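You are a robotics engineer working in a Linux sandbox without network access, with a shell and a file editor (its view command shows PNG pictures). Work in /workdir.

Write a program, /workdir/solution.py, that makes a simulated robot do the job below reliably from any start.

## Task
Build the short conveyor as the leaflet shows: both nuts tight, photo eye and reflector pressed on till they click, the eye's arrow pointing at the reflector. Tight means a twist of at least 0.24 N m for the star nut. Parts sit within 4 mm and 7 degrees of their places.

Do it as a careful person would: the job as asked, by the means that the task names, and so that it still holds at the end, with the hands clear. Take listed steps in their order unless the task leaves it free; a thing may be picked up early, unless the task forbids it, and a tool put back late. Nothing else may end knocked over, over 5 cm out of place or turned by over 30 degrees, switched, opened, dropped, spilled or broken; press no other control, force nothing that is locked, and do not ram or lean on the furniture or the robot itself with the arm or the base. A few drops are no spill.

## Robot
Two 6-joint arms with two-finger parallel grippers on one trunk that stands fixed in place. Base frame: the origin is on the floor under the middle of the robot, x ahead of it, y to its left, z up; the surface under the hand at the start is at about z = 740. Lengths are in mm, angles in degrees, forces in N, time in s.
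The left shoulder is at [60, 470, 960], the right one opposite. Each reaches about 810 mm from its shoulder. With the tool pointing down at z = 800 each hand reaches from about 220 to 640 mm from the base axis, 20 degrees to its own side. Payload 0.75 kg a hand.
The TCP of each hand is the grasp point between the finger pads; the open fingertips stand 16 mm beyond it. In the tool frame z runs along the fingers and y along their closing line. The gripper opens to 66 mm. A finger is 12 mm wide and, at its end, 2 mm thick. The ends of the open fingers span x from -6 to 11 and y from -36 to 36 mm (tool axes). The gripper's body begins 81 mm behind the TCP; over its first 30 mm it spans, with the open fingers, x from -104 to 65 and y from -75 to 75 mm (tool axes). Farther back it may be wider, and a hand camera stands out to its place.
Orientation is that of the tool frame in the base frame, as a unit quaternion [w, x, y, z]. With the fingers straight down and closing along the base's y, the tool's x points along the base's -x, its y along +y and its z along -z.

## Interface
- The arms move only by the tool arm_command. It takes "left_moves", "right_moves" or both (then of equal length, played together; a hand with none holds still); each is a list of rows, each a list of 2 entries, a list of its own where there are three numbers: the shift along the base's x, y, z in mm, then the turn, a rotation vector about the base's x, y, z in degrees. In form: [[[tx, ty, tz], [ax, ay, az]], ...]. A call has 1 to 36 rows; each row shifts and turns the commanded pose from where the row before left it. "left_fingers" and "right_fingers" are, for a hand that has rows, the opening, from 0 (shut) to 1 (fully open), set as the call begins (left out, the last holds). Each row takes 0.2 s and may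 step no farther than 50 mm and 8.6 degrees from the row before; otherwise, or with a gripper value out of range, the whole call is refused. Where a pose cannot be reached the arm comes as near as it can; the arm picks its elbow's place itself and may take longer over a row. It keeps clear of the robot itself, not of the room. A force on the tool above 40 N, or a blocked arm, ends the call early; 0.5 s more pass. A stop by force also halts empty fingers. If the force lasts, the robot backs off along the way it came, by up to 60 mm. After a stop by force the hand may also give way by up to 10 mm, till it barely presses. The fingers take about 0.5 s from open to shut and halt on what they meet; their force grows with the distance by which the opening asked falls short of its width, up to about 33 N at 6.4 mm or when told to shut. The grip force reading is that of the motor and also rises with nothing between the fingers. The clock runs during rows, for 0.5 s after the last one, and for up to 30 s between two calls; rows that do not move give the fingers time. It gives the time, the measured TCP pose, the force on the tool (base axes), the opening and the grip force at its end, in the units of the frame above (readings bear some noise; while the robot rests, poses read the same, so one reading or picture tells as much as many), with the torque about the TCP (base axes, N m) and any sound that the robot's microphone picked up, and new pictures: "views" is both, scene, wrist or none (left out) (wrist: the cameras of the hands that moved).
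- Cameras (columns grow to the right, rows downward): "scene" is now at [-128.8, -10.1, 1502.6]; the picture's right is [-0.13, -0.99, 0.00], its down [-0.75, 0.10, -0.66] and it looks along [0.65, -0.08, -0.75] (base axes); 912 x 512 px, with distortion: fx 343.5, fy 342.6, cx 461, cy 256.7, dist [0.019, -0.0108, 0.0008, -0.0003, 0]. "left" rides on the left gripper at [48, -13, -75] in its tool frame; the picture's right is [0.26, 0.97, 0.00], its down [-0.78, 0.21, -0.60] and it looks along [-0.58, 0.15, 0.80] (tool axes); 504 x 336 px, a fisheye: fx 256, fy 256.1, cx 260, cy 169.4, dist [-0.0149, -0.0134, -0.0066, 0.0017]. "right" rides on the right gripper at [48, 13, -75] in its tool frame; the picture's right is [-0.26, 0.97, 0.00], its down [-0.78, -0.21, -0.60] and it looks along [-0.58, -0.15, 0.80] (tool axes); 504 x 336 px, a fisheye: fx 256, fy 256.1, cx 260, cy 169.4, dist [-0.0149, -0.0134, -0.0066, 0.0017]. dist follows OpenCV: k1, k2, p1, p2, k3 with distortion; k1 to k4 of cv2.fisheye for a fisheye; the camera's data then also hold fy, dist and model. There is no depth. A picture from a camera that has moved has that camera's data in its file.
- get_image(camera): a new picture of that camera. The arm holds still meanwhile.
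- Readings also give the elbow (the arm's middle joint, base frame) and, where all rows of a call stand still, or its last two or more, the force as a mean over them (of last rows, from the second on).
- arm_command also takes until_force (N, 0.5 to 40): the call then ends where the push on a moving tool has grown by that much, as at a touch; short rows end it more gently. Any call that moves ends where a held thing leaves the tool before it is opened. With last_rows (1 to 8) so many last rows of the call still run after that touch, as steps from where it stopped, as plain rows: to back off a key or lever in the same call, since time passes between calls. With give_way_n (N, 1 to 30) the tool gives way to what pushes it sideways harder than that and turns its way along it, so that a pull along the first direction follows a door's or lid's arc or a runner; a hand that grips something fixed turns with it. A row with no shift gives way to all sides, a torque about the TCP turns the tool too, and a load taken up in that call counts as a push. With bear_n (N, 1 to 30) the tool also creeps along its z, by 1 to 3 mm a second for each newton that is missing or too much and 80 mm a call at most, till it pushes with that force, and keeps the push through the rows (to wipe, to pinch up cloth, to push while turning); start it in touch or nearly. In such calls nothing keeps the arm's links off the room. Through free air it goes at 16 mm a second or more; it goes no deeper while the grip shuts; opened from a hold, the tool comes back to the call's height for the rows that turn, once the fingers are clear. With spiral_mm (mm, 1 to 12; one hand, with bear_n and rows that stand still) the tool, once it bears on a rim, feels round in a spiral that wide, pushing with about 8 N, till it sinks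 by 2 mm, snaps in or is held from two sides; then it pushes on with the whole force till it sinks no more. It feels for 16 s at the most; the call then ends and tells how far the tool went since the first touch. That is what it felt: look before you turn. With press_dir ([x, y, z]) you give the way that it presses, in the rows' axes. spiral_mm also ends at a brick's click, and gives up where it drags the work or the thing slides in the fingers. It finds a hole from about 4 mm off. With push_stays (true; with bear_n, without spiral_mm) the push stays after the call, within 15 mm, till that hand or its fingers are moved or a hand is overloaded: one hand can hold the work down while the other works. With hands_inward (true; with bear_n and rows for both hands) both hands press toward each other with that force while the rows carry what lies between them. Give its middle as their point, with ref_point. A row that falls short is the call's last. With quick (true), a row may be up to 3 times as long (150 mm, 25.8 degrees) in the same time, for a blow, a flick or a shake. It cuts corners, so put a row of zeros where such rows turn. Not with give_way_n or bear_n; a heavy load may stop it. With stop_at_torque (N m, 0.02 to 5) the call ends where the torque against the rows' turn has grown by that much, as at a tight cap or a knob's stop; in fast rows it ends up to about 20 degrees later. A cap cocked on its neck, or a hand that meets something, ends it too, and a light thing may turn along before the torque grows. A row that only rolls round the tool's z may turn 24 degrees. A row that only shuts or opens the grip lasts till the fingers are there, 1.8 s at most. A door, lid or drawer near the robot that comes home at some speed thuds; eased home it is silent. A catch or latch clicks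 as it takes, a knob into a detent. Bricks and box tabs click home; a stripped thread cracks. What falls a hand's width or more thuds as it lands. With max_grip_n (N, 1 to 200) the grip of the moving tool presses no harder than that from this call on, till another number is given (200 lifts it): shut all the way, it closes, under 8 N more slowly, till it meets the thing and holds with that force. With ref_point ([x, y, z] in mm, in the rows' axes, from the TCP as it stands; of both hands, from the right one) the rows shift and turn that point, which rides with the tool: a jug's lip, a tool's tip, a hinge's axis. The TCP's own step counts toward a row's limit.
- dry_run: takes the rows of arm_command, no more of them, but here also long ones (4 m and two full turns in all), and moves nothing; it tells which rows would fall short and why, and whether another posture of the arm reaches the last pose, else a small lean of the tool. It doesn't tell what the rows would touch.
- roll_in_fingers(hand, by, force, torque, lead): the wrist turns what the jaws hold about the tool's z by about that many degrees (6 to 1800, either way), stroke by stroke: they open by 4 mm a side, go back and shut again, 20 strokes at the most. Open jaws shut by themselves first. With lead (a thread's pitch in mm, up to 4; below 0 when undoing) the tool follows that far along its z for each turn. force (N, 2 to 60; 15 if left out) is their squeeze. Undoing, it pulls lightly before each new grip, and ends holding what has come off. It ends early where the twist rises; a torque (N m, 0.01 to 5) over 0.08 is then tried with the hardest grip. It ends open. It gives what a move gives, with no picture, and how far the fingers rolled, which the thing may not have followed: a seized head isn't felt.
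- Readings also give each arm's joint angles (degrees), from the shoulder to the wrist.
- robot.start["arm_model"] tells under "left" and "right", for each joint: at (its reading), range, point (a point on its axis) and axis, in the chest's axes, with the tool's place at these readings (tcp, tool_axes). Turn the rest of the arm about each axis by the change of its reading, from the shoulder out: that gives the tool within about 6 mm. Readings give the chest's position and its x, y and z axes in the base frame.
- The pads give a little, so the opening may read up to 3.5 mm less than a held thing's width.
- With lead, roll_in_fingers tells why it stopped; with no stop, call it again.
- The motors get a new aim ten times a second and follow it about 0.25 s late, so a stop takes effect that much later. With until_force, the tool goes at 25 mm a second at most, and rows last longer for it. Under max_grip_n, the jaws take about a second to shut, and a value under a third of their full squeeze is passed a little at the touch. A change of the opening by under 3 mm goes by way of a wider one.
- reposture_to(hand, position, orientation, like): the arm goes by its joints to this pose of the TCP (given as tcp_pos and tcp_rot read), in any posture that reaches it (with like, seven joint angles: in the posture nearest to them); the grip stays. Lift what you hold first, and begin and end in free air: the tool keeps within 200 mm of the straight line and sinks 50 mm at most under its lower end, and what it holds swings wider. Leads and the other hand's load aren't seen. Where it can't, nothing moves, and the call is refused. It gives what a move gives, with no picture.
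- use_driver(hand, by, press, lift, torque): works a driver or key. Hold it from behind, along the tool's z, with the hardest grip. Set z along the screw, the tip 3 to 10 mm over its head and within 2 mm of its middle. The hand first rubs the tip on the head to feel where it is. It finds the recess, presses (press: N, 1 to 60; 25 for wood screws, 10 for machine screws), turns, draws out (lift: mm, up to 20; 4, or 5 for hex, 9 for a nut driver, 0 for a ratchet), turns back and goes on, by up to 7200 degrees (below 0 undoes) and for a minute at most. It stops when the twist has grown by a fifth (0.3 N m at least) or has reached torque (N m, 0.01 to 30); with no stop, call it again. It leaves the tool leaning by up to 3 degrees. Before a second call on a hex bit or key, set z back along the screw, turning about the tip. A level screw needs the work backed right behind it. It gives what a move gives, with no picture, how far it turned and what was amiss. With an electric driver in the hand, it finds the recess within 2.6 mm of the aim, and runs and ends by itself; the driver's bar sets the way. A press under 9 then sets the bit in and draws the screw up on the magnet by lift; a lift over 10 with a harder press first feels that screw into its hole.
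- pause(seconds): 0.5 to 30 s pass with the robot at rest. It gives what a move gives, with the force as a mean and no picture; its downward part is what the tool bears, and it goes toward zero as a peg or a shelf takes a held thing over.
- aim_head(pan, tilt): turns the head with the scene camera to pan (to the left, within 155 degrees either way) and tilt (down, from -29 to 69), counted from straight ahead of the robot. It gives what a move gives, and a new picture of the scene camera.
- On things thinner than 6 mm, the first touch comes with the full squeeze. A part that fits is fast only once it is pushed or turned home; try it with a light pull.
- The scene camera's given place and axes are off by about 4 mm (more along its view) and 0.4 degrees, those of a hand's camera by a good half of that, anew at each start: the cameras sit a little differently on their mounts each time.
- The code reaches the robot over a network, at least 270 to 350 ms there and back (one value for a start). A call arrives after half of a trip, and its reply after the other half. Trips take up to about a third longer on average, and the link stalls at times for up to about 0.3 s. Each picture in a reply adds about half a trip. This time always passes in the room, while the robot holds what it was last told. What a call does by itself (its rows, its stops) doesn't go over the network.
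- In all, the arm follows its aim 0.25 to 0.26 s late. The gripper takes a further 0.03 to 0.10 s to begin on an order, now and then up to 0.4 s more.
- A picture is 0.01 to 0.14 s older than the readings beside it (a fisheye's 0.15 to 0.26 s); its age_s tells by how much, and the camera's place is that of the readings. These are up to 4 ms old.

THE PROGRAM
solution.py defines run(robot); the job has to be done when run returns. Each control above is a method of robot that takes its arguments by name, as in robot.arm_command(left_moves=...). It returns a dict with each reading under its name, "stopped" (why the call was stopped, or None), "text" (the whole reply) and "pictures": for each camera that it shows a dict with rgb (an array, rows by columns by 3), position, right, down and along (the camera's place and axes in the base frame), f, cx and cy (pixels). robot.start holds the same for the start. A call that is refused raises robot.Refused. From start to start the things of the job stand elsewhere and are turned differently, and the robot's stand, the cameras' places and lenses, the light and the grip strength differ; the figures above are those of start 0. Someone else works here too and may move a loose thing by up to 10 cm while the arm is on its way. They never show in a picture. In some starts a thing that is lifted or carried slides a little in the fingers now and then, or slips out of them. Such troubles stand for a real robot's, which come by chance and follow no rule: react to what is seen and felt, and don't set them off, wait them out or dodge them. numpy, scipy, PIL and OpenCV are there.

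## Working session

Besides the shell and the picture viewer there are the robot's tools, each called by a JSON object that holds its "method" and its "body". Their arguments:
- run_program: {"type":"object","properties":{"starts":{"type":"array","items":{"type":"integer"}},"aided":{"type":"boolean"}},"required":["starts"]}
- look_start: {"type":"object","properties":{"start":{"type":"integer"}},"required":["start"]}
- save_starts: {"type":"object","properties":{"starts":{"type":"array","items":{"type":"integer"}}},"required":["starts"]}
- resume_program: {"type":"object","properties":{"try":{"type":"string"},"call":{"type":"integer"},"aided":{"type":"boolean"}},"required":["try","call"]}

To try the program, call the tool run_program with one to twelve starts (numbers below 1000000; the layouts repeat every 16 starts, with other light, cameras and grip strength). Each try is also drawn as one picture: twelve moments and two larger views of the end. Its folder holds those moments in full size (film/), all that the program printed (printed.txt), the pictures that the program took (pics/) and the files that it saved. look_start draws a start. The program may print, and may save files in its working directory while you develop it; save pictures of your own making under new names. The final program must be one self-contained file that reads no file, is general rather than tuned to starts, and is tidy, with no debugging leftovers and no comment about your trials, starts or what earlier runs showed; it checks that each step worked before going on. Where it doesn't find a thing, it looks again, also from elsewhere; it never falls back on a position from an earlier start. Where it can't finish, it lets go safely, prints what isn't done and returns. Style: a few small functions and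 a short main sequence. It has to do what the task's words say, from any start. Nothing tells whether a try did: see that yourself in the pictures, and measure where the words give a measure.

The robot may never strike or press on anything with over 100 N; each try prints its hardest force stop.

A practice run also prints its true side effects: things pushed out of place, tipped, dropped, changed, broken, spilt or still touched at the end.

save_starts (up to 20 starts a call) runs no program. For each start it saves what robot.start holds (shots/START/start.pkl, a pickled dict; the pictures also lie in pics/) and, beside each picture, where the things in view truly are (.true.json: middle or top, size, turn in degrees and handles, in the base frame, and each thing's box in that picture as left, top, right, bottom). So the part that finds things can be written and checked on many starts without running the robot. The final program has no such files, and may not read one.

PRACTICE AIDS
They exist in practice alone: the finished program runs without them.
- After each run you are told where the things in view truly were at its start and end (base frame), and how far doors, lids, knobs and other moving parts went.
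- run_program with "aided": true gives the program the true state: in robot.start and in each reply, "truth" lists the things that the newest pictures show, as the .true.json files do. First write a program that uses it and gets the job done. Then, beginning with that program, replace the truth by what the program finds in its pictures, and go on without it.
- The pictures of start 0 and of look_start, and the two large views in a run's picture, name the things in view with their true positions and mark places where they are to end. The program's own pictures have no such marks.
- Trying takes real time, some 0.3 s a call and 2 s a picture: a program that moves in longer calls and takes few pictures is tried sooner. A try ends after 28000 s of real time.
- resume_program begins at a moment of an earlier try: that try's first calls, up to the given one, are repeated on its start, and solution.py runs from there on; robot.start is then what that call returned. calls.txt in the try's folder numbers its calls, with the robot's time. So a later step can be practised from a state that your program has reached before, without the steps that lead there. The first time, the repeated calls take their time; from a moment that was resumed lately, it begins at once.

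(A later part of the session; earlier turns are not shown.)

```bash
cd /workdir && cat src/c_view.py src/d_arm.py
```

```text
# ---------------------------------------------------------------- pictures

PAINTS = {  # ranges of hue, saturation and value, once the picture is scaled to the bench's green
    "green": ((75, 155), (0.11, 0.36), (0.3, 0.7)),
    "blue": ((195, 235), (0.33, 1), (0.1, 9)),
    "teal": ((156, 192), (0.33, 1), (0.08, 9)),
    "yellow": ((37, 62), (0.5, 1), (0.15, 9)),
    "orange": ((14, 35), (0.62, 1), (0.2, 9)),
    "red": ((-15, 14), (0.4, 1), (0.12, 9)),
    "white": ((-60, 88), (0, 0.24), (0.3, 9)),
    "grey": ((-60, 300), (0, 0.125), (0, 9)),
    "black": ((-60, 300), (0, 0.3), (0, 0.24)),
}


def camera_pose(picture):
    axes = np.array([picture["right"], picture["down"], picture["along"]]).T
    return pose(picture["position"], Rotation.from_matrix(axes).as_matrix())


def sample(image, uv, method=cv2.INTER_LINEAR):
    return cv2.remap(image, uv.astype(np.float32), None, method)


class View:
    """A picture, its camera's pose, and the shapes (with their poses) that may stand in its way."""

    def __init__(self, picture, camera, blockers=()):
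        self.picture, self.camera, self.blockers = picture, camera, list(blockers)
        self.rgb, self.masks = picture["rgb"].astype(np.float32), {}
        self.is_scene = picture["model"] != "fisheye"

    def project(self, points):
        x, y, z = np.moveaxis(apply(inv(self.camera), points), -1, 0)
        k = self.picture["dist"]
        if not self.is_scene:
            radius = np.hypot(x, y) + 1e-9
            angle = np.minimum(np.arctan2(radius, z), 1.4)
            scale = angle * np.polyval([k[3], k[2], k[1], k[0], 1], angle ** 2) / radius
            u, v = x * scale, y * scale
        else:
            x, y = x / np.maximum(z, 1), y / np.maximum(z, 1)
            r2 = np.minimum(x * x + y * y, 3)
            scale = np.polyval([k[4], k[1], k[0], 1], r2)
            u = x * scale + 2 * k[2] * x * y + k[3] * (r2 + 2 * x * x)
            v = y * scale + 2 * k[3] * x * y + k[2] * (r2 + 2 * y * y)
        return np.stack([self.picture["f"] * u + self.picture["cx"], self.picture["fy"] * v + self.picture["cy"]], -1)

    def shows(self, points):
        """Which of the points lie in the picture, with nothing known before them."""
        uv, (height, width) = self.project(points), self.rgb.shape[:2]
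        seen = ((uv > 3) & (uv < (width - 4, height - 4))).all(1)
        if not self.is_scene:
            seen &= np.hypot(*(uv - (self.picture["cx"], self.picture["cy"])).T) < 250
        for shape, place in self.blockers:
            back = inv(place)
            seen[seen] = ~shape.hides(apply(back, self.camera[:3, 3]), apply(back, points[seen]), margin=1.0)
        return seen

    def edges(self, shape, place):
        """The shape's visible edge points, their pixels, the edges' normals there, and their directions."""
        eye = apply(inv(place), self.camera[:3, 3])
        rays = eye - shape.points
        seen = shape.sharp | (((rays * shape.left).sum(1) > 0) ^ ((rays * shape.right).sum(1) > 0))
        seen[seen] = self.shows(apply(place, shape.points[seen]))
        seen[seen] = ~shape.hides(eye, shape.points[seen])
        points = shape.points[seen]
        uv = self.project(apply(place, points))
        along = unit(self.project(apply(place, points + 0.1 * shape.along[seen])) - uv)
        return points, uv, along[:, ::-1] * (-1, 1), shape.along[seen]

    def slopes(self, place, points, uv, normals):
        """How far edge points move along their normals as their shape shifts or turns about each axis."""
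        return np.array([((self.project(apply(stepped(place, 0.01 * axis), points)) - uv) * normals).sum(1)
                         for axis in np.eye(6)]).T / 0.01

    def doubt(self, shape, place, point):
        """How far off a point of the shape would be after a fit from here, with edges a pixel off."""
        slopes = self.slopes(place, *self.edges(shape, place)[:3])
        lever = np.c_[np.eye(3), np.radians(np.cross(place[:3, :3] @ point, np.eye(3)))]
        return np.sqrt(np.trace(lever @ np.linalg.inv(slopes.T @ slopes + 0.01 * np.eye(6)) @ lever.T))

    def nearest_edges(self, uv, normals, reach):
        """Offsets along the normals to the likeliest edge within reach, and how clear that edge is."""
        steps = np.arange(-reach - 0.5, reach + 0.6, 0.5)
        lines = uv[:, None] + steps[:, None] * normals[:, None]
        beside = (normals[:, ::-1] * (1, -1))[:, None]
        profile = sum(sample(self.rgb, lines + k * beside, cv2.INTER_CUBIC) for k in (-1, 0, 1)) / 3
        slope, steps = np.linalg.norm(profile[:, 2:] - profile[:, :-2], axis=2), steps[2:-2]
        before, at, after = slope[:, :-2], slope[:, 1:-1], slope[:, 2:]
        peaks = at * ((at >= before) & (at >= after) & (at > 4))
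        best = np.arange(len(uv)), np.argmax(np.sqrt(peaks) * np.exp(-1.4 * (steps / reach) ** 2), axis=1)
        fine = 0.25 * (before - after)[best] / np.minimum((before - 2 * at + after)[best], -1e-6)
        return steps[best[1]] + fine.clip(-1, 1), np.minimum(peaks[best] / 30, 1)

    def fit(self, shape, place, spread, reaches=(6, 4, 3, 2, 2)):
        """Moves the shape onto the picture's edges; spread tells how far off the place may be, axis by axis.

        Gives the share of its edge points that were found, in which rare directions count more, and the new place.
        """
        prior, start = 10 / np.array(spread, float) ** 2, place
        for reach in reaches:
            points, uv, normals, along = self.edges(shape, place)
            if len(points) < 12:
                return 0.0, start
            offsets, clear = self.nearest_edges(uv, normals, reach)
            slopes = self.slopes(place, points, uv, normals)
            step, back = np.zeros(6), step_between(place, start)
            for scale in (reach, reach / 2, reach / 4, reach / 5):
                weighted = slopes.T * clear / (1 + ((offsets - slopes @ step) / scale) ** 2)
                step = np.linalg.solve(weighted @ slopes + np.diag(prior), weighted @ offsets + prior * back)
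            place = stepped(place, step)
        axis = np.abs(along).argmax(1)
        found = (np.abs(offsets - slopes @ step) < 0.7) & (clear > 0)
        return np.average(found, weights=np.bincount(axis)[axis] ** -0.5), place

    def aligned(self, shape, place):
        """The place that suits the picture's edges best if the camera's axes are off by some degrees."""
        points, _, normals, _ = self.edges(shape, place)
        smooth = cv2.GaussianBlur(self.rgb, (0, 0), 1.5)
        gradient = (cv2.Sobel(smooth, -1, 1, 0) + 1j * cv2.Sobel(smooth, -1, 0, 1)) / 8
        field = (gradient ** 2).sum(2) / ((np.abs(gradient) ** 2).sum(2) + 30)
        points, wanted = points[::2], (normals[::2] @ (1, -1j)) ** 2

        def agreement(trial):
            u, v = self.project(apply(trial, points)).round().astype(int).T
            return (field[v.clip(0, field.shape[0] - 1), u.clip(0, field.shape[1] - 1)] * wanted).real.sum()

        swings = itertools.product(np.arange(-8, 8.1, 0.6), np.arange(-8, 8.1, 0.6), range(-4, 5, 2))
        return max((self.camera @ turn(*swing) @ inv(self.camera) @ place for swing in swings), key=agreement)

    def hsv(self):
        pixels = cv2.blur(self.rgb, (5, 5)).reshape(-1, 3)
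        greenness = pixels[:, 1] / (pixels[:, [0, 2]].max(1) + 25)
        bench = np.median(pixels[greenness >= np.percentile(greenness, 90)], axis=0)
        hsv = cv2.cvtColor(self.rgb / bench * np.float32([0.415, 0.5, 0.405]), cv2.COLOR_RGB2HSV)
        hsv[..., 0] = (hsv[..., 0] + 60) % 360 - 60
        return hsv

    def painted(self, paint):
        if paint not in self.masks:
            mask = cv2.inRange(self.hsv, *np.array(PAINTS[paint], float).T) > 0
            if paint == "grey":
                mask |= (self.hsv[..., 2] < 0.2) | (np.abs(self.hsv[..., 0] - 225) < 40) & (self.hsv[..., 1] < 0.28)
            if paint == "white":
                mask |= (self.hsv[..., 2] > 0.72) & (self.hsv[..., 1] < 0.24)
            self.masks[paint] = mask.astype(np.float32)
        return self.masks[paint]

    def covered(self, things):
        """A mask of the pixels that the shapes, with their poses, cover."""
        mask = np.zeros(self.rgb.shape[:2], np.uint8)
        for shape, place in things:
            for solid in shape.solids:
                points = np.vstack([solid, *((np.roll(solid, k, 0) + solid) / 2 for k in (1, 2, 4))])
                points = apply(place, points)
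                points = points[(points - self.camera[:3, 3]) @ self.camera[:3, 2] > 0]
                if len(points) > 2:
                    cv2.fillConvexPoly(mask, cv2.convexHull(self.project(points).round().astype(np.int32)), 1)
        return mask

    def open(self):
        """A mask of the pixels in which the bench and what is sought on it may show."""
        mask = 1 - cv2.dilate(self.covered(self.blockers), np.ones((3, 3)))
        if not self.is_scene:
            mask &= cv2.circle(mask * 0, (int(self.picture["cx"]), int(self.picture["cy"])), 255, 1, -1)
        return mask.astype(np.float32)

    def leave_out(self, bodies):
        self.open = self.open * (1 - self.covered(bodies))
        self.blockers += bodies

    def coloured(self, kind, place):
        """The share of the kind's patch that shows its colour."""
        patch = self.covered([(kind.patch, place)]) * self.open
        return (patch * self.painted(kind.paint)).sum() / (patch.sum() + 10)

    def match(self, kind, centre, radius, rest, yaws):
        """The (score, place) near the centre at which the kind's patch covers its colour best."""
        patch, eye = apply(rest, kind.patch.corners), self.camera[:3, 3]
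        size, level = np.linalg.norm(patch[:, :2], axis=1).max(), BENCH + patch[:, 2].mean()
        cell = max(0.7 * np.linalg.norm(eye - (*centre, level)) / self.picture["f"], size / 45, radius / 60)
        half, span = int((size + 45) / cell), int(radius / cell)
        steps = np.arange(-half - span, half + span + 1) * cell
        uv = self.project(np.stack(np.broadcast_arrays(centre[0] + steps, centre[1] + steps[:, None], level), -1))
        seen, colour = sample(self.open, uv), sample(self.painted(kind.paint) * self.open, uv)
        best = 0.0, on_bench(*centre, 0) @ rest
        for yaw in yaws if colour.sum() * cell ** 2 > 100 else ():
            inside = np.zeros((2 * half + 1,) * 2, np.float32)
            for solid in kind.patch.solids:
                rays = apply(on_bench(*centre, yaw) @ rest, solid) - eye
                flat = (eye[:2] + rays[:, :2] * (level - eye[2]) / rays[:, 2:] - centre) / cell + half
                cv2.fillConvexPoly(inside, cv2.convexHull(np.int32(flat * 16)), 1, shift=4)
            ring = cv2.dilate(inside, np.ones((7, 7))) - inside
            hit, area, spill = (cv2.matchTemplate(image, template, cv2.TM_CCORR)
                                for image, template in ((colour, inside), (seen, inside), (colour, ring)))
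            _, score, _, at = cv2.minMaxLoc(hit / (0.85 * area + spill + 0.15 * inside.sum()))
            best = max(best, (score, on_bench(*(centre + (np.array(at) - span) * cell), yaw) @ rest), key=first)
        return best

    def find(self, kind, centre, radius):
        """The (score, place) of a part of this kind within the radius of the centre, upright or not."""
        step, best = 20 if kind.shape.radius < 60 else 9, (0.0, None)
        for tumbled, rest in enumerate(kind.rests()):
            _, place = self.match(kind, centre, radius, rest, range(0, 360 if kind is FRAME else 180, step))
            yaws = heading((place @ inv(rest))[:3, 0]) + np.linspace(-0.6, 0.6, 7) * step
            score, place = self.match(kind, place[:2, 3], 12, rest, yaws)
            best = max(best, (score - 0.06 * bool(tumbled), place), key=first)
        return best

    def settle(self, kind, place):
        """The (score, place) with the best fit to the edges, of those that the kind's colour can't tell apart."""
        middle = apply(place, kind.patch.corners.mean(0))
        halves = HALF_TURNS[:2 if kind in (FRAME, EYE) or place[2, 2] < 0.5 else 1]
        away = unit((middle - self.camera[:3, 3]) * (1, 1, 0))
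        starts = [shift(*(middle + step * away)) @ half @ shift(*-middle) @ place
                  for half in halves for step in (0, -7, -14, 7)]
        fits = [self.fit(kind.shape, start, (5, 5, 1, 0.3, 0.3, 5), (6, 4, 3, 2, 2)[self.is_scene:]) for start in starts]
        return max(((score * self.coloured(kind, place), place) for score, place in fits), key=first)


# ---------------------------------------------------------------- arms

JOINTS = [0, 1, 3, 4, 5, 6]
WRIST, STRAIGHT = 200, 606  # from the TCP back to the wrist, and from there to the shoulder at most
HAND_CORNERS = np.vstack([box(-104, 65, -28, 28, -81, -81), box(-35, 35, -75, 75, -81, -81),
                          box(58, 58, -26, 26, -69, -69)])[::2]
HARD = 10.0  # the cost from which a pose is out of the question
PLAY = np.array([0.17, 0.62, 0.33, 0.11, 0.19, 0.15])  # how far friction lets each joint trail its command
MORE_PLAY, SAG = np.array([[0, 0.55, 0.1, 0, 0, 0], [0, 1.9, 0.3, 0, 0, 0]]) / 500  # for each mm of reach


class Trouble(Exception):
    """A step went wrong; a new look may mend it."""


class Arm:
    """Kinematics of one arm, with the joint and camera offsets that calibration finds."""

    def __init__(self, name, start):
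        model, chest = start["arm_model"][name], np.array(start["chest position"])
        self.name = name
        self.at = np.array(model["at"])[JOINTS]
        self.axes = unit(np.array(model["axis"])[JOINTS])
        self.points = np.array(model["point"])[JOINTS] + chest
        self.home = pose(model["tcp"] + chest, Rotation.from_matrix(np.array(model["tool_axes"]).T).as_matrix())
        self.shoulder, self.side = self.points[1], np.sign(self.points[1, 1])
        self.parking = shift(200, 564 * self.side, 1050) @ turn(z=20 * self.side) @ DOWN
        self.offsets, self.slack = np.zeros(6), np.zeros(6)
        self.read(start)
        self.mount = inv(self.tool) @ camera_pose(start["pictures"][name])

    def read(self, reply):
        w, x, y, z = reply[self.name + "_tcp_rot"]
        tcp = pose(reply[self.name + "_tcp_pos"], Rotation.from_quat([x, y, z, w]).as_matrix())
        self.joints = self.inverse(tcp, np.array(reply[self.name + "_joint angles"])[JOINTS])
        self.width = reply[self.name + "_gripper_width"]

    @property
    def tool(self):
        return self.forward(self.joints + self.offsets)

    def forward(self, joints, jacobian=False):
        moved, columns = np.eye(4), []
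        for angle, axis, point in zip(joints - self.at, self.axes, self.points):
            columns.append((moved[:3, :3] @ axis, apply(moved, point)))
            moved = moved @ shift(*point) @ turn(*(axis * angle)) @ shift(*-point)
        tool = moved @ self.home
        if not jacobian:
            return tool
        return tool, np.array([np.r_[np.radians(np.cross(a, tool[:3, 3] - p)), a] for a, p in columns]).T

    def inverse(self, tool, guess=None):
        if guess is None:
            base = heading(tool[:3, 3] - WRIST * tool[:3, 2] - self.shoulder)
            mirror = np.sign(self.axes[0, 2])
            guess = [mirror * base, 30, 70, 0, 80, mirror * (base - heading(tool[:3, 1]) + 90)]
        joints = np.array(guess, float)
        for _ in range(25):
            now, jacobian = self.forward(joints, True)
            step = np.linalg.solve(jacobian.T @ jacobian + 1e-3 * np.eye(6), jacobian.T @ step_between(now, tool))
            joints += step * min(1, 20 / (np.abs(step).max() + 1e-9))
            if np.abs(step).max() < 0.002:
                break
        return wrap(joints)

    def strain(self, tools, weight=0.0):
        """How ill each of the tool poses suits the arm with a load; from HARD on it is out of reach."""
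        def angle(a, b):
            return np.degrees(np.arccos(np.clip((a * b).sum(-1), -1, 1)))

        along, up = tools[..., :3, 2], np.array([0, 0, 1.0])
        reach = tools[..., :3, 3] - WRIST * along - self.shoulder
        stretch, out, side = np.linalg.norm(reach, axis=-1), unit(reach), unit(np.cross(up, reach))
        fold = np.arccos(np.minimum(stretch / STRAIGHT, 1))
        forearm = out * np.cos(fold)[..., None] + np.cross(side, out) * np.sin(fold)[..., None]
        hinge, bend = unit(np.cross(forearm, along)), angle(forearm, along)
        roll, shoulder = angle(hinge, tools[..., :3, 1]), angle(out, up) - np.degrees(fold) - 11
        torque = (1.1 * np.linalg.norm(reach[..., :2], axis=-1)
                  + (0.25 + weight) * np.linalg.norm((tools[..., :3, 3] - self.shoulder)[..., :2], axis=-1))
        corners = HAND_CORNERS @ np.swapaxes(tools[..., :3, :3], -1, -2) + tools[..., None, :3, 3]
        off_trunk = np.maximum(corners[..., 0] - TRUNK_FRONT, corners[..., 2] - TRUNK_TOP).min(-1)
        excess = [(torque - 960) / 24, (stretch - 520) / 24, (260 - stretch) / 15, (shoulder - 62) / 2.5,
                  (22 - bend) / 4, (bend - 112) / 4, (angle(hinge, side) - 60) / 8, (roll - 150) / 6,
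                  angle(along, -up) / 30, (angle(along, -up) - 56) / 2, (28 - off_trunk) / 5]
        return (np.maximum(excess, 0) ** 2).sum(0) + roll / 300

    def way(self, a, b, step=25):
        """The poses that the tool passes between two poses."""
        begin, end = self.inverse(a), self.inverse(b)
        count = 2 + int(max(np.linalg.norm((b - a)[:3, 3]) / step, np.abs(end - begin)[[0, 3, 4, 5]].sum() / 7))
        return [pose(position, self.forward(joints)[:3, :3])
                for position, joints in zip(np.linspace(a[:3, 3], b[:3, 3], count), np.linspace(begin, end, count))]

    def softness(self, joints):
        """How far the joints sag below their commands, and how far friction lets them trail."""
        out = np.linalg.norm((self.forward(joints)[:3, 3] - self.shoulder)[:2])
        return SAG * out, PLAY + MORE_PLAY * out

    def commands(self, goals=(), speed=30):
        """Commanded poses, one for each row, that lead the soft joints through the goals."""
        def command(joints):
            sag, play = self.softness(joints)
            return self.forward(joints - sag + slack * play)

        slack, turned = self.slack, self.joints
        path = [command(self.joints)]
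        for a, b in zip([self.tool, *goals], goals):
            for tool in self.way(a, b, speed)[1:]:
                aim = self.inverse(tool) - self.offsets
                moving = np.abs(aim - turned) > 0.05
                slack, turned = np.where(moving, np.sign(aim - turned), slack), np.where(moving, aim, turned)
                step = step_between(path[-1], command(aim))
                rows = 1 + int(max(np.linalg.norm(step[:3]) / (speed + 12), np.linalg.norm(step[3:]) / 8.4))
                path += [stepped(path[-1], step * (row + 1) / rows) for row in range(rows)]
        return path

    def took(self, command, before, stopped):
        """Notes where in its play each joint stands after a move; a stop sets the command to where the tool is."""
        sag, play = self.softness(self.joints)
        slack = np.clip((wrap(self.inverse(command) - self.joints) + sag) / play, -1, 1)
        slack = np.where(np.abs(self.joints - before) > 0.25, (slack + np.sign(slack)) / 2, slack)
        self.slack = sag / play if stopped else slack


class Hands:
    """Sends moves to the robot and keeps the arms' readings."""

    def __init__(self, robot):
        self.robot, self.reply, self.last_picture = robot, robot.start, {}
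        self.left, self.right = self.arms = [Arm(name, robot.start) for name in ("left", "right")]

    def note(self, reply):
        self.reply = reply
        for arm in self.arms:
            arm.read(reply)
        return reply

    def send(self, paths, fingers=None, still=0, **options):
        """Plays a path of commanded poses for each arm."""
        steps = {arm: [step_between(a, b) for a, b in zip(path, path[1:])] for arm, path in paths.items()}
        count, before = max(map(len, steps.values())) + still, {arm: arm.joints for arm in paths}
        for begin in range(0, count, 36):
            for arm, rows in steps.items():
                rows = (rows + [np.zeros(6)] * count)[begin:min(begin + 36, count)]
                options[arm.name + "_moves"] = [[row[:3].tolist(), row[3:].tolist()] for row in rows]
                if fingers is not None:
                    options[arm.name + "_fingers"] = float(np.clip(fingers / 66, 0, 1))
            stopped = self.note(self.robot.arm_command(**options))["stopped"]
            if stopped:
                break
        for arm, path in paths.items():
            arm.took(path[-1], before[arm], stopped)
        if stopped and ("left the tool" in stopped or not {"bear_n", "until_force", "stop_at_torque"} & set(options)):
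            raise Trouble(stopped)
        return self.reply

    def move(self, arm, *goals, speed=30, **options):
        return self.send({arm: arm.commands(goals, speed)}, **options)

    def reach(self, arm, goal, within=1.0, speed=15, **options):
        """Moves to the goal and makes up for what the soft joints leave over."""
        for _ in range(4):
            self.move(arm, goal, speed=speed, **options)
            if np.linalg.norm(step_between(arm.tool, goal) * (1, 1, 0.4, 2, 2, 2)) < within:
                break

    def rest(self, arms, rows, **options):
        return self.send({arm: arm.commands() for arm in arms}, still=rows, **options)

    def relax(self, arm):
        """Takes the push off a hand: a move that stops at once sets its command to where it stands."""
        back = unit(np.array(self.reply[arm.name + "_wrist_force"]) + (0, 0, 0.1))
        self.send({arm: [shift(*back * way) @ arm.tool for way in (0, 4, 8, 12)]}, until_force=0.5)

    def press(self, arm, force, *goals, **options):
        """Bears down for a moment; gives the reply to that."""
        reply = self.send({arm: arm.commands(goals)}, still=4, bear_n=force, press_dir=[0, 0, -1], **options)
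        if not reply["stopped"]:
            self.relax(arm)
        return reply

    def picture(self, arm):
        self.last_picture[arm] = self.rest([arm], 1, views="wrist")["pictures"][arm.name]
        return self.last_picture[arm]
```

```bash
cd /workdir && cat src/h_job.py src/z_main.py
```

```text
# ---------------------------------------------------------------- handling

PITCH = 1.25


@dataclasses.dataclass
class Load:
    """A part in a hand, and its pose in the tool frame."""
    arm: Arm
    part: Thing
    grip: Grip
    held: np.ndarray

    def tool_for(self, place):
        return place @ inv(self.held)


class Builder:
    """Finds, moves and fits the parts."""

    def __init__(self, robot):
        self.robot, self.hands = robot, Hands(robot)
        self.layout, self.load, self.scene_error = None, None, np.eye(4)

    def scene(self, pan=0):
        picture = self.hands.note(self.robot.aim_head(pan=pan, tilt=50))["pictures"]["scene"]
        return View(picture, self.scene_error @ camera_pose(picture))

    def get_ready(self):
        self.hands.send({arm: arm.commands([arm.parking]) for arm in self.hands.arms}, fingers=66)
        view = self.scene()
        bench = Bench(view)
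        view.open = view.open * bench.pixels
        things = find_parts(view, KIT)
        frame = calibrate(self.hands, things[0].place)
        self.scene_error = shift(*(frame - things[0].place)[:2, 3])
        for thing in things:
            thing.place = self.scene_error @ thing.place
        things[0].place = frame
        self.layout = Layout(self.hands.arms, bench, things)

    def survey(self):
        """Looks over the bench, with both hands out of the way, for parts that aren't where they were."""
        def evidence(part):
            edges, _ = view.fit(part.kind.shape, part.place, (3, 3, 1, 0.3, 0.3, 3), (3, 2, 2))
            return max(view.coloured(part.kind, part.place), edges - 0.15)

        layout = self.layout
        for arm in self.hands.arms:
            self.park(arm)
        view = self.scene()
        view.open = view.open * layout.bench.pixels
        self.find_frame(view)
        view.leave_out([layout.assembly])
        there = {part: evidence(part) for part in layout.parts}
        view.leave_out([part.body for part in there if there[part] > 0.5])
        for part in there:
            for found in find_parts(view, [part.kind]) if there[part] <= 0.5 else ():
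                view.blockers.pop()
                if evidence(found) > there[part] + 0.2:
                    part.place = found.place

    def find_frame(self, view):
        """Follows the frame in a scene picture, if it has moved."""
        def fit(start):
            return view.fit(shape, start, (8, 8, 1, 0.3, 0.3, 4), (4, 3, 2, 2))

        shape, expected = self.layout.assembly
        score, place = fit(expected)
        if score < 0.55 and (found := search(view, FRAME)[1]) is not None:
            score, place = max((score, place), fit(view.settle(FRAME, found)[1]), key=first)
        if np.abs(step_between(expected, place) * (1, 1, 0, 0, 0, 3)).max() > 6:
            self.layout.frame.place = on_bench(*planar(place))

    def park(self, arm):
        if np.linalg.norm((arm.tool - arm.parking)[:3, 3]) > 60:
            self.travel(arm, arm.parking)

    def bodies(self, arm, tool):
        """The hand, and what it holds, at a pose of the tool."""
        load = [(self.load.part.kind.shape, tool @ self.load.held)] if self.load and self.load.arm is arm else []
        return [(hand(round(arm.width)), tool), *load]

    def room(self, arm, tool):
        return min(self.layout.gap(body, self.load and self.load.part) for body in self.bodies(arm, tool))

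    def travel(self, arm, goal, **options):
        """Takes the hand to the goal over whatever stands between."""
        start, best = arm.tool, (-np.inf,)
        way = arm.way(start, goal)
        for level in min(start[2, 3], goal[2, 3]) + np.arange(0, 220, 15):
            heights = np.linspace(max(start[2, 3], level), max(goal[2, 3], level), len(way))
            raised = [shift(z=height - tool[2, 3]) @ tool for height, tool in zip(heights, way)]
            room = min(self.room(arm, tool) for tool in raised)
            best = max(best, (room - level / 50, raised), key=first)
            if room >= AMPLE:
                break
        up, over = best[1][0], best[1][-1]
        if up[2, 3] > start[2, 3] + 5:
            self.hands.move(arm, up, speed=15)
        self.hands.move(arm, over, speed=20 if self.load else 30, **options)
        if over[2, 3] > goal[2, 3] + 5:
            self.hands.move(arm, goal, speed=15)

    def view(self, arm):
        picture = self.hands.picture(arm)
        return View(picture, arm.tool @ arm.mount, [(jaws(round(arm.width)), arm.tool)])

    def look_at(self, arm, part):
        """Corrects the part's place from a picture of the hand's camera."""
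        view, kind = self.view(arm), part.kind
        view.blockers.append(self.layout.assembly)
        view.open = view.open * (1 - view.covered(self.layout.others(part)))

        def fit(start):
            score, place = view.fit(kind.shape, start, (5, 5, 2, 0.5, 0.5, 4), (8, 6, 4, 3, 2, 2))
            return score * (view.coloured(kind, place) > 0.6), place

        score, place = fit(part.place)
        if score < 0.75:
            starts = [shift(x, y) @ part.place for x, y in itertools.product(range(-20, 21, 10), repeat=2)]
            found = [view.find(kind, part.place[:2, 3], radius)[1] for radius in (25, 130)]
            starts += [view.settle(kind, start)[1] for start in found if start is not None]
            score, place = max(map(fit, starts), key=first)
        if score < 0.6:
            raise Trouble(f"the {kind.name} isn't where it was")
        part.place = place

    def look_at_frame(self, view):
        """The frame's pose as this arm, bent by its load, has to reckon with it."""
        def fit(start):
            return view.fit(shape, start, (6, 6, 6, 1, 1, 2), (8, 6, 4, 3, 2, 2))

        shape, expected = self.layout.assembly
        score, place = max(fit(expected), fit(shift(z=5) @ expected), key=first)
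        if score < 0.65:
            offsets = itertools.product((-9, 0, 9), (-9, 0, 9), [2], [0], [0], (-4, 0, 4))
            score, place = max((score, place), *(fit(stepped(expected, offset)) for offset in offsets), key=first)
        if score < 0.5:
            raise Trouble("the frame isn't where it was")
        self.layout.frame.place = on_bench(*planar(place))
        return place

    def look_in_hand(self):
        """Finds how the held part sits in the fingers; gives a view of what lies beyond it."""
        load = self.load
        view = self.view(load.arm)
        own = View(view.picture, load.arm.mount, [(jaws(round(load.arm.width)), np.eye(4))])
        shape, down = load.part.kind.shape, -load.arm.tool[2, :3]
        score, held = own.fit(shape, load.held, (1.5, 0.5, 1.5, 0.3, 0.7, 0.3), (4, 3, 2, 2))
        for slid, tipped in itertools.product((0, 4, 8, 13), (0, -6, 6)) if score < 0.7 else ():
            start = shift(*slid * down) @ turn(y=tipped) @ load.held
            other, place = own.fit(shape, start, (3, 0.7, 3, 1, 3, 1), (8, 6, 4, 3, 2, 2))
            score, held = max((score, held), (other - 0.15, place), key=first)
        if score < 0.4 or load.arm.width < 2:
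            raise Trouble(f"the {load.part.kind.name} is not in the hand")
        load.held, load.part.place = held, load.arm.tool @ held
        view.blockers.append(load.part.body)
        return view

    def close_in(self, arm, goal, opening):
        """Takes the open fingers along their length to the goal."""
        self.hands.reach(arm, goal @ shift(z=-28), 3, fingers=opening)
        self.hands.move(arm, goal @ shift(z=-10), speed=8)
        self.hands.reach(arm, goal, 1.5, speed=8)

    def pick(self, part, seat, way):
        """Looks at the part, grips it and gives the plan for it."""
        plan = self.layout.plan(part, seat, way)
        for back in (90, 45, 45, 45):
            arm, last = plan.arm, plan.pick
            self.park(self.hands.left if arm is self.hands.right else self.hands.right)
            self.travel(arm, last @ shift(z=-back), fingers=66)
            self.look_at(arm, part)
            plan = self.layout.plan(part, seat, way)
            if back < 90 and plan.arm is arm and np.abs(step_between(last, plan.pick)).max() < 6:
                break
        grip = part.kind.grips[plan.grip]
        self.close_in(arm, plan.pick, grip.opening)
        off = (inv(plan.pick) @ arm.tool)[:3, 3]
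        self.hands.rest([arm], 4, fingers=0)
        if not -6 < arm.width - grip.width < 4 + 10 * (grip.pick != grip.hold).any():
            raise Trouble(f"the fingers missed the {part.kind.name}")
        self.load = Load(arm, part, grip, inv(grip.hold @ shift(off[0], 0, off[2])))
        return plan

    def let_go(self, arm, opening):
        self.load = None
        self.hands.rest([arm], 3, fingers=opening)
        self.hands.move(arm, arm.tool @ shift(z=-45), speed=10)

    def put_down(self, spot):
        load, arm = self.load, self.load.arm
        spot = min(spot @ load.part.kind.alike, key=lambda place: arm.strain(load.tool_for(place)))
        self.travel(arm, load.tool_for(shift(z=30) @ spot))
        self.look_in_hand()
        self.hands.reach(arm, load.tool_for(shift(z=12) @ spot), 3)
        self.hands.move(arm, load.tool_for(shift(z=-1) @ spot), speed=5)
        load.part.place = spot
        self.let_go(arm, load.grip.opening)

    def outlook(self, over):
        """A tool pose near this one from which the camera sees enough of the frame past the held part."""
        arm, best = self.load.arm, (np.inf,)
        point = apply(inv(self.layout.frame.place) @ over, self.load.held[:3, 3])
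        for aside in sorted(itertools.product(*[range(-80, 81, 40)] * 2, (0, 30)), key=np.linalg.norm):
            tool = shift(*aside) @ over
            cost = np.linalg.norm(aside) / 200 + (arm.strain(tool) - arm.strain(over)).clip(0) / 10
            if cost < best[0] - 0.15:
                view = View(self.hands.last_picture[arm], tool @ arm.mount, self.bodies(arm, tool))
                view.blockers[0] = jaws(round(arm.width)), tool
                cost += view.doubt(*self.layout.assembly, point) + crowding(self.room(arm, tool)) / 2
                best = min(best, (cost, tool), key=first)
        return best[1]

    def line_up(self, target, height):
        """Brings the held part to a height over its target on the frame; gives the tool pose for the target."""
        load, arm = self.load, self.load.arm
        self.travel(arm, self.outlook(load.tool_for(shift(z=height + 15) @ self.layout.frame.place @ target)))
        frame = self.look_at_frame(self.look_in_hand())
        self.travel(arm, load.tool_for(shift(z=height + 15) @ frame @ target))
        for _ in range(3):
            view = self.look_in_hand()
            frame = view.fit(self.layout.assembly[0], frame, (1, 1, 1, 0.2, 0.2, 0.2), (3, 2, 2))[1]
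            goal = load.tool_for(frame @ target)
            for above in (8, 3, 0):
                self.hands.move(arm, shift(z=height + above) @ goal, speed=8)
            if np.linalg.norm(step_between(arm.tool, goal) * (1, 1, 0, 2, 2, 2)) < 1.5:
                break
            self.hands.move(arm, shift(z=height + 15) @ goal)
        return goal

    def lower(self, goal, short=3.5):
        """Lets the held part down to the goal, feeling round where it catches; tells whether it got there."""
        def left_over():
            return arm.tool[2, 3] - goal[2, 3]

        arm, goal, catches = self.load.arm, goal.copy(), 0
        while catches < 5:
            height = max(left_over() - 7, 0)
            self.hands.move(arm, shift(z=height) @ goal, speed=5)
            if left_over() < short and height == 0:
                return True
            if left_over() > height + short:
                before, catches = left_over(), catches + 1
                if catches % 2:
                    self.hands.press(arm, 8, spiral_mm=4)
                else:
                    self.hands.press(arm, 8, *(stepped(arm.tool, (0, 0, 0, 0, 0, yaw)) for yaw in (1, 2, 0, -1, -2, 0)))
                if left_over() < before - 2:
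                    goal[:2, 3] = arm.tool[:2, 3]
        return False

    def screw(self):
        """Turns the held nut down its stud, stroke by stroke, until it is tight."""
        hands, arm = self.hands, self.load.arm
        hands.press(arm, 6, spiral_mm=3)
        axis, begin, turned = arm.tool @ turn(z=-arm.joints[5]), arm.joints[5], 0

        def tool(angle):
            return axis @ shift(z=2 + PITCH * turned / 360) @ turn(z=angle)

        while turned < 360 * 9:
            angles = np.linspace(begin, 160, 5)
            goals = [tool(angle) @ shift(z=PITCH * (angle - begin) / 360) for angle in angles[1:]]
            stopped = hands.move(arm, *goals, stop_at_torque=0.3)["stopped"]
            turned += arm.joints[5] - begin
            if stopped:
                return True
            begin = arm.joints[5] - 300
            hands.rest([arm], 2, fingers=46)
            hands.move(arm, *(tool(angle) for angle in np.linspace(160, begin, 5)[1:]))
            hands.rest([arm], 4, fingers=0)
        return False

    def fit(self, seat, grip):
        load, arm, kind = self.load, self.load.arm, seat.kind
        target = shift(z=seat.drop) @ seat.place @ kind.alike[seat.costs(arm, self.layout.frame.place)[:, grip].argmin()]
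        free = seat.depth - seat.drop
        goal = self.line_up(target, free + 3)
        if kind is NUT:
            self.lower(shift(z=free - 1) @ goal)
            self.screw()
        elif kind in (EYE, REFLECTOR):
            self.lower(shift(z=4) @ goal)
            self.hands.press(arm, 20)
        else:
            self.lower(goal)
            if kind is BAR:
                self.hands.press(arm, 8)
        self.hands.rest([arm], 2, views="wrist")
        load.part.place = arm.tool @ load.held
        self.let_go(arm, load.grip.width + (5 if kind is BRAKE else 10))
        self.check(arm, load.part, seat)

    def check(self, arm, part, seat):
        self.hands.rest([arm], 2, fingers=66)
        view = self.view(arm)
        view.blockers.append(part.body)
        frame = self.look_at_frame(view)
        view.blockers[-1] = self.layout.assembly[0], frame
        view.fit(part.kind.shape, frame @ seat.place, (3, 3, 3, 2, 2, 2))
        self.layout.parts.remove(part)
        self.layout.fitted += 1

    def drag(self, way):
        """Two hands take the frame along as much of the way as their reach allows."""
        hands, layout = self.hands, self.layout
        way, grips = layout.drag_grips(way)
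        for arm, grip in grips.items():
            self.travel(arm, way[0] @ grip.pick @ shift(z=-70), fingers=grip.opening + 8)
            self.close_in(arm, self.look_at_frame(self.view(arm)) @ grip.pick, grip.opening + 8)
        hands.rest(hands.arms, 4, fingers=0)
        holds = {arm: inv(way[0]) @ arm.tool for arm in grips}
        try:
            for places in (way[1:], way[-1:]):
                hands.send({arm: arm.commands(places @ hold) for arm, hold in holds.items()})
        finally:
            ends = [planar(arm.tool @ inv(hold)) for arm, hold in holds.items()]
            layout.frame.place = on_bench(*np.mean(ends, axis=0)[:2], ends[0][2] + wrap(ends[1][2] - ends[0][2]) / 2)
        for arm in grips:
            hands.relax(arm)
        hands.rest(hands.arms, 3, fingers=42)
        hands.send({arm: arm.commands([arm.tool @ shift(z=-60)], 15) for arm in grips})
        self.look_at_frame(self.view(hands.left))

    def carry(self, part, seat, way):
        plan = self.pick(part, seat, way)
        if plan.spot is not None:
            self.put_down(plan.spot)
        elif len(way) > 1:
            self.let_go(plan.arm, 66)
        else:
            self.fit(seat, plan.grip)

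    def step(self):
        """Clears the frame's way, takes the frame to its stand, or brings the next part toward its seat."""
        layout = self.layout
        if layout.frame_at_stand():
            seat, way = SEATS[layout.fitted], [layout.frame.place]
            return self.carry(layout.nearest(layout.parts, seat, way), seat, way)
        way, waiting = layout.way_to_stand(), list(layout.parts)
        for seat in sorted(SEATS[layout.fitted:], key=lambda seat: seat.kind is not BAR):
            if not seat.kind.raised:
                part = layout.nearest(waiting, seat, way)
                waiting.remove(part)
                if layout.plan(part, seat, way).spot is not None:
                    return self.carry(part, seat, way)
        self.drag(way)

    def clear_hands(self):
        if self.load and self.load.arm.width > 2:
            self.put_down(self.layout.free_spot(self.load))
        self.load = None
        for arm in self.hands.arms:
            if arm.tool[2, 3] < BENCH + 130:
                self.let_go(arm, min(arm.width + 14, 66))


def run(robot):
    builder, troubles = Builder(robot), 0
    builder.get_ready()
    while builder.layout.fitted < len(SEATS) and troubles < 4:
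        try:
            builder.step()
        except Trouble as trouble:
            print("Trouble:", trouble)
            troubles += 1
            builder.clear_hands()
        builder.survey()
    for seat in SEATS[builder.layout.fitted:]:
        print("Not done: the", seat.kind.name)
```

```bash
cd /workdir && cat src/e_bench.py src/f_plan.py src/g_calib.py
```

```text
# ---------------------------------------------------------------- the bench

CELL = 4.0
GRID = np.stack(np.meshgrid(np.arange(120, 1100, CELL), np.arange(-900, 900, CELL), [BENCH], indexing="ij"), -1)[:, :, 0]


def signed_distance(mask):
    """How far each cell of a map lies outside the mask; inside it, below zero."""
    mask = mask.astype(np.uint8)
    return CELL * (cv2.distanceTransform(1 - mask, cv2.DIST_L2, 5) - cv2.distanceTransform(mask, cv2.DIST_L2, 5))


def cells(points):
    index = ((points[..., :2] - GRID[0, 0, :2]) / CELL).round().astype(int).clip(0, np.array(GRID.shape[:2]) - 1)
    return index[..., 0], index[..., 1]


def filled(mask):
    return cv2.fillConvexPoly(np.zeros(mask.shape, np.uint8), cv2.convexHull(cv2.findNonZero(np.uint8(mask))), 1)


def blobs(mask, smallest):
    """The connected pieces of a mask with at least so many pixels, the largest first."""
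    _, labels, stats, _ = cv2.connectedComponentsWithStats(np.uint8(mask))
    return [labels == k + 1 for k in np.argsort(-stats[1:, 4]) if stats[k + 1, 4] >= smallest]


def footprints(bodies):
    """A map of the bench cells that lie under the bodies."""
    mask = np.zeros(GRID.shape[:2], np.uint8)
    for shape, place in bodies:
        cv2.fillConvexPoly(mask, cv2.convexHull(np.int32(np.column_stack(cells(apply(place, shape.corners))[::-1]))), 1)
    return mask


class Bench:
    """Maps of the bench top and of the leaflet and bins on it, made from a scene picture."""

    def __init__(self, view):
        green = cv2.morphologyEx(view.painted("green"), cv2.MORPH_OPEN, np.ones((3, 3)))
        top, uv = filled(np.any(blobs(green, 0.25 * blobs(green, 1)[0].sum()), axis=0)), view.project(GRID)
        fixed = np.zeros_like(top)
        for mask, smallest, beyond in ((view.painted("white") * (view.hsv[..., 2] > 0.6), 1500, 1000),
                                       (view.painted("red"), 250, 10)):
            for blob in blobs(cv2.morphologyEx(mask, cv2.MORPH_CLOSE, np.ones((3, 3))), smallest):
                if (filled(blob) & (1 - top)).sum() > beyond:
                    fixed |= cv2.dilate(filled(blob), np.ones((3, 3)))
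        self.inside = -signed_distance(sample(top, uv))
        self.clear = signed_distance(sample(fixed, uv))
        self.room = np.minimum(self.inside, self.clear)
        self.pixels = top & (1 - fixed)

    def gap(self, body):
        """The room between a body and the bench top or what stands fixed on it; the leaflet leans back."""
        points = apply(body[1], body[0].points)
        height = points[:, 2] - BENCH
        return min((self.clear[cells(points)] + 0.25 * height).min(), 2 * height.min())


def search(view, kind):
    """The best (score, place) of a kind anywhere on the bench."""
    colour = sample(view.painted(kind.paint) * view.open, view.project(GRID))
    size = np.ptp(kind.patch.corners, axis=0)[:2].max()
    amount, rough = cv2.GaussianBlur(colour, (0, 0), min(size, 80) / 4 / CELL), []
    yaws = range(0, 360 if kind is FRAME else 180, 30 if size < 60 else 10)
    least, radius = max(0.35 * amount.max(), 0.02), 0.5 * size + (170 if kind is FRAME else 15)
    while amount.max() > least and len(rough) < 8:
        centre = GRID[np.unravel_index(amount.argmax(), amount.shape)][:2]
        rough.append(view.match(kind, centre, radius, kind.rests()[0], yaws))
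        amount[(np.abs(GRID[..., :2] - centre) < radius).all(2)] = 0
    return max((view.find(kind, place[:2, 3], 30) for _, place in sorted(rough, key=first)[-2:]),
               key=first, default=(0.0, None))


def find_parts(view, kinds):
    """A Thing for each of the kinds that shows; what is found is left out of the further search."""
    things = []
    for kind in kinds:
        score, place = search(view, kind)
        if score > 0.35:
            things.append(Thing(kind, place if kind is NUT else view.settle(kind, place)[1]))
            view.leave_out([things[-1].body])
    return things


# ---------------------------------------------------------------- planning

def crowding(room):
    return 10 / max(room, 0.7) - 10 / AMPLE


@functools.cache
def assembly(fitted):
    """The frame with so many of its seats filled."""
    solids = [apply(seat.place, solid) for seat in SEATS[:fitted] for solid in seat.kind.shape.solids]
    return Shape(frame_solids() + solids, step=4, crease=0.5, lowest=3)


@dataclasses.dataclass(eq=False)
class Seat:
    """A place on the frame, how deep its part goes in, how far the tool may lean, and how high it lets go."""
    kind: Kind
    place: np.ndarray
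    depth: float
    lean: float
    drop: float = 0

    def crowding(self):
        """For each turn and grip, the cost of the hand's nearness to the assembly and of looking away from it."""
        tools = self.kind.tools(shift(z=self.drop) @ self.place, "hold")
        cost = np.full(tools.shape[:2], 3 * HARD)
        for index in zip(*np.nonzero(-tools[..., 2, 2] > np.cos(np.radians(self.lean)))):
            body = hand(self.kind.grips[index[1]].width + 2), tools[index]
            outward = max(0, unit(-tools[index][:2, 0]) @ unit(self.place[:2, 3]) + 0.5) * (self.kind.shape.radius < 60)
            cost[index] = crowding(gap(body, [(assembly(SEATS.index(self)), np.eye(4))])) + 1.5 * outward
        return cost

    def costs(self, arm, frame):
        """For each turn and grip, the cost of fitting the part with the frame at this place."""
        cost = self.crowding + arm.strain(self.kind.tools(frame @ self.place, "hold"), self.kind.weight)
        return cost + 20 * (cost > HARD)


SEATS = [Seat(STOP, shift(STOP_SLOT, 0, 24), 26, 32),
         *(Seat(ROLLER, shift(x, 0, 39), 35, 50, 4) for x in SLOTS[:3]),
         Seat(BRAKE, shift(SLOTS[3], 0, 39), 35, 50, 9),
         *(Seat(BAR, shift(0, y, 50), 34, 32) for y in (RAIL, -RAIL)),
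         *(Seat(NUT, shift(0, y, 76), 8, 1) for y in (RAIL, -RAIL)),
         Seat(REFLECTOR, shift(POST[0], -POST[1], 66), 10, 22),
         Seat(EYE, shift(*POST, 66), 10, 22)]
DETOUR = 2.5  # the cost of putting a part down on the way
Plan = collections.namedtuple("Plan", "cost arm grip pick spot")


def planar(place):
    return np.r_[place[:2, 3], heading(place[:3, 0])]


def on_bench_all(poses):
    return np.array([on_bench(*each) for each in poses])


def least(room, kind, places):
    """The least value of a map along the rim of a kind's footprint, for each of the places."""
    corners = kind.shape.corners[ConvexHull(kind.shape.corners[:, :2]).vertices]
    rim = np.vstack([np.linspace(a, b, 2 + int(np.linalg.norm(b - a) / 15))
                     for a, b in zip(corners, np.roll(corners, 1, 0))])
    return room[cells(rim @ np.swapaxes(places[..., :3, :3], -1, -2) + places[..., None, :3, 3])].min(-1)


class Layout:
    """What stands where on the bench, and how it is best moved."""

    def __init__(self, arms, bench, things):
        self.arms, self.bench, self.fitted = arms, bench, 0
        self.frame, *self.parts = things
        rollers = footprints([part.body for part in self.parts if part.kind.raised])
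        self.cradle = signed_distance(filled(rollers) if rollers.any() else rollers)

    @property
    def assembly(self):
        return assembly(self.fitted), self.frame.place

    def others(self, thing):
        return [part.body for part in self.parts if part is not thing] + [self.assembly] * (thing is not self.frame)

    def gap(self, body, thing):
        """The room round a body that belongs to the handling of a thing."""
        return min(gap(body, self.others(thing) + [(TRUNK, np.eye(4))]), self.bench.gap(body))

    def stand_costs(self, places):
        """For each of these places of the frame, the cost of filling its empty seats there."""
        overhang = -least(self.bench.inside, FRAME, places)
        cost = 1.5 * (overhang > 18) + overhang.clip(0) / 40 + (overhang - 75).clip(0) ** 2 / 50
        cost += 60 / least(self.cradle, FRAME, places).clip(1, None)
        for seat in SEATS[self.fitted:]:
            arms = self.arms
            if seat.kind.raised:
                arms = [min(arms, key=lambda arm: self.cradle[cells(arm.shoulder)])]
            cost += np.min([seat.costs(arm, places).min((-2, -1)) for arm in arms], axis=0)
        return cost

    def stand(self):
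        """The place on the bench at which the frame's seats are best within reach."""
        places = on_bench_all(itertools.product(range(375, 480, 10), range(-45, 46, 15), (170, 180, 190, 200)))
        return places[self.stand_costs(places).argmin()]

    def frame_at_stand(self):
        here, there = self.stand_costs(np.array([self.frame.place, self.stand]))
        return here < there + (HARD if self.fitted else 3.5)

    def way_to_stand(self):
        """Places of the frame on its way to the stand, bowed to keep clear of other things."""
        start, t = planar(self.frame.place), np.linspace(0, 1, 60)[:, None]
        change = planar(self.stand) - start
        change[2] = wrap(change[2])
        parts = [signed_distance(footprints([part.body])) for part in self.parts]

        def cost(way):
            fixed = least(np.minimum(self.cradle, self.bench.clear + 15), FRAME, way).clip(None, 30)
            return (np.sum([least(room, FRAME, way).min() < 20 for room in parts]) - fixed.min() / 4
                    - fixed.mean() / 4 + np.linalg.norm(np.diff(way[:, :2, 3], axis=0), axis=1).sum() / 100)

        bows = itertools.product((0, -0.25 * abs(change[0])), np.array([0, -0.3, 0.3, -0.6]) * abs(change[2]), [0])
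        return min((on_bench_all(start + t * change + np.sin(np.pi * t) * bow) for bow in bows), key=cost)

    def drag_grips(self, way):
        """As much of the way as two grips on the frame allow, and these grips."""
        tools = FRAME.tools(way, "hold")[:, 0]
        crowded = [crowding(min(gap((hand(grip.opening), grip.pick), [(self.assembly[0], np.eye(4))]),
                                self.gap((hand(grip.opening), tool), self.frame)))
                   for grip, tool in zip(FRAME.grips, tools[0])]
        left, right = (np.maximum.accumulate(arm.strain(tools)) + crowded for arm in self.arms)
        cost = left[:, :, None] + right[:, None]
        for points in (tools[..., :3, 3], tools[..., :3, 3] - 140 * tools[..., :3, 2]):
            apart = points[:, :, None] - points[:, None]
            near = (np.linalg.norm(apart, axis=-1) < 225) | (apart[..., 1] < -20)
            cost += 100 * np.logical_or.accumulate(near)
        done = np.linspace(0, 1, len(way))
        last = np.argmin(cost.min((1, 2)) - 8 * done - 3 * (done == 1) + 100 * (done < 0.15))
        indices = np.unravel_index(cost[last].argmin(), cost.shape[1:])
        return way[:last + 1], {arm: FRAME.grips[index] for arm, index in zip(self.arms, indices)}

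    def pick_costs(self, arm, part):
        """For each turn and grip, the cost of picking a part up."""
        tools = part.kind.tools(part.place, "pick")
        cost = arm.strain(tools, part.kind.weight) + [grip.cost for grip in part.kind.grips]
        cost += (3 - np.einsum("...ij,ij", tools[..., :3, :3], arm.tool[:3, :3])) / 20
        for index in zip(*np.nonzero(cost < HARD)):
            cost[index] += crowding(self.gap((hand(part.kind.grips[index[1]].opening), tools[index]), part))
        return cost + 20 * (cost > HARD)

    def plan(self, part, seat, way):
        """The best next move of a part toward its seat: into it, or to a spot clear of the frame's way."""
        kind, swept = part.kind, signed_distance(footprints([(FRAME.shape, place) for place in way]))
        picks = {arm: self.pick_costs(arm, part) for arm in self.arms}
        fits = {arm: seat.costs(arm, way[-1]).min(0) for arm in self.arms}
        fits = {arm: cost + (cost - 1).clip(0) ** 2 * (not kind.raised) for arm, cost in fits.items()}
        in_the_way = len(way) > 1 and least(swept, kind, part.place) < 20

        def plan_for(cost, arm, grip, spot=None):
            pick = kind.tools(part.place, "pick")[picks[arm][:, grip].argmin(), grip]
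            return Plan(cost, arm, grip, pick, spot)

        totals = [(picks[arm].min(0) + fits[arm] + 100 * in_the_way, arm) for arm in self.arms]
        best = min((plan_for(total.min(), arm, total.argmin()) for total, arm in totals), key=first)
        if best.cost < 2 * DETOUR or kind.raised:
            return best
        for cost, arm, grip, spot in self.detours(part, picks, fits, swept):
            tools = kind.tools(spot, "hold")[:, grip]
            body = hand(kind.grips[grip].opening), tools[arm.strain(tools).argmin()]
            best = min(best, plan_for(cost + crowding(self.gap(body, part)), arm, grip, spot), key=first)
        return best

    def nearest(self, parts, seat, way):
        return min((part for part in parts if part.kind is seat.kind), key=lambda part: self.plan(part, seat, way).cost)

    def spots(self, part):
        """Free places for a part on the bench, and the room round each."""
        yaws = range(0, 360 // min(len(part.kind.alike), 6), 30)
        spots = on_bench_all(itertools.product(range(270, 640, 25), range(-660, 661, 30), yaws))
        room = np.minimum.reduce([self.bench.room + 10, self.cradle, signed_distance(footprints(self.others(part)))])
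        free = least(room, part.kind, spots)
        chosen = np.nonzero(free > 25)[0]
        chosen = chosen[::1 + len(chosen) // 1200]
        return spots[chosen], free[chosen]

    def free_spot(self, load):
        spots, free = self.spots(load.part)
        apart = np.linalg.norm(spots[:, :2, 3] - load.arm.tool[:2, 3], axis=1)
        strain = load.arm.strain(load.tool_for(spots[:, None] @ load.part.kind.alike)).min(1)
        return spots[np.argmin(strain + 100 / free + apart / 200)]

    def detours(self, part, picks, fits, swept):
        """The most promising (cost, arm, grip, spot) for putting a part down on the bench."""
        kind, (spots, free) = part.kind, self.spots(part)
        apart = np.linalg.norm(spots[:, :2, 3] - part.place[:2, 3], axis=1)
        own = DETOUR + 40 / free + apart / 500 + 100 * (apart < 40)
        margin = least(swept, kind, spots)
        holds = {arm: arm.strain(kind.tools(spots, "hold")).min(1) for arm in self.arms}
        for arm, other in itertools.product(self.arms, repeat=2):
            onward = (holds[other] + fits[other]).min(1) + 40 / margin.clip(1, None) + 100 * (margin < 35)
            if other is not arm:
                onward = np.minimum(onward, holds[other].min(1) + fits[other].min() + 3 * DETOUR)
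            total = picks[arm].min(0) + holds[arm] + (own + onward)[:, None]
            for spot in np.argsort(total.min(1))[:12]:
                yield total[spot].min(), arm, total[spot].argmin(), spots[spot]


# ---------------------------------------------------------------- calibration

def viewpoint(arm, target, swing, lean, distance):
    """A tool pose within reach from which the hand's camera looks toward the target."""
    tool = turn(z=heading(target - arm.shoulder) + arm.side * swing) @ turn(y=-lean) @ DOWN
    camera = tool @ arm.mount
    tool[:3, 3] = target - distance * camera[:3, :3] @ unit(np.array([0, -0.15, 1])) - camera[:3, 3]
    tool[2, 3] = max(tool[2, 3], BENCH + 135)
    while np.linalg.norm(apply(tool, (0, 0, -WRIST)) - arm.shoulder) > 560:
        tool[:3, 3] += 5 * unit((arm.shoulder - tool[:3, 3]) * (1, 1, 0))
    return tool


def solve_offsets(arms, mounts, sights, frame):
    """Sets the joints' offsets and the cameras' mounts so that all sights of the frame agree; gives its place."""
    def errors(x):
        for arm, values in zip(arms, x[3:].reshape(2, 12)):
            arm.offsets, arm.mount = values[:6], mounts[arm] @ from_twist(values[6:])
        misses = []
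        for arm, joints, seen in sights:
            ahead = shift(*apply(inv(seen), (0, 0, 200))[:2], 40)
            place = arm.forward(joints + arm.offsets) @ arm.mount @ seen
            misses += list(step_between(on_bench(*x[:3]) @ ahead, place @ ahead) / np.repeat((0.6, 0.15), 3))
        return np.r_[misses, (x[:3] - planar(frame)) / 20, x[3:] / np.tile(np.repeat((4, 4, 0.5, 0.2), 3), 2)]

    x = least_squares(errors, np.r_[planar(frame), np.zeros(24)], loss="soft_l1").x
    return on_bench(*x[:3]), np.abs(errors(x)[:6 * len(sights)]).reshape(-1, 6).max(1)


def calibrate(hands, frame):
    """Each hand's camera looks at its own fingertips and at the frame from several sides."""
    tour = [(60, 0, 0, 270), (40, 50, 10, 230), (100, -45, 5, 210), (70, 20, 30, 300), (130, -10, -12, 190)]
    shots, mounts = [], {}
    for arm in hands.arms:
        for aside, *angles in tour:
            goal = viewpoint(arm, frame[:3, 3] + (-40, arm.side * aside, 40), *angles)
            hands.move(arm, *[shift(z=80) @ goal] * (aside == tour[0][0]), goal, still=1)
            shots.append((arm, hands.picture(arm), arm.joints))
        brightest = np.max([picture["rgb"] for _, picture, _ in shots[-len(tour):]], axis=0)
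        view = View({**shots[-1][1], "rgb": brightest}, arm.mount)
        _, tips = view.fit(fingertips(arm.width), np.eye(4), np.repeat((3, 0.3), 3), (20, 14, 10, 6, 4, 3, 2, 2))
        mounts[arm] = arm.mount = inv(tips) @ arm.mount
        hands.move(arm, shift(z=80) @ goal, arm.parking)
    for again in (False, True):
        sights = []
        for arm, picture, joints in shots:
            tool = arm.forward(joints + arm.offsets)
            view = View(picture, tool @ arm.mount, [(jaws(66), tool)])
            start = frame if again else view.aligned(FRAME.shape, frame)
            score, place = view.fit(FRAME.shape, start, np.repeat((30, 10), 3), (8, 6, 4, 3, 2, 2))
            if score > 0.6:
                sights.append((arm, joints, inv(view.camera) @ place))
        if min(sum(sight[0] is arm for sight in sights) for arm in hands.arms) < 2 + again:
            raise Trouble("the hands' cameras don't make out the frame")
        frame, _ = solve_offsets(hands.arms, mounts, sights, frame)
    return frame
```

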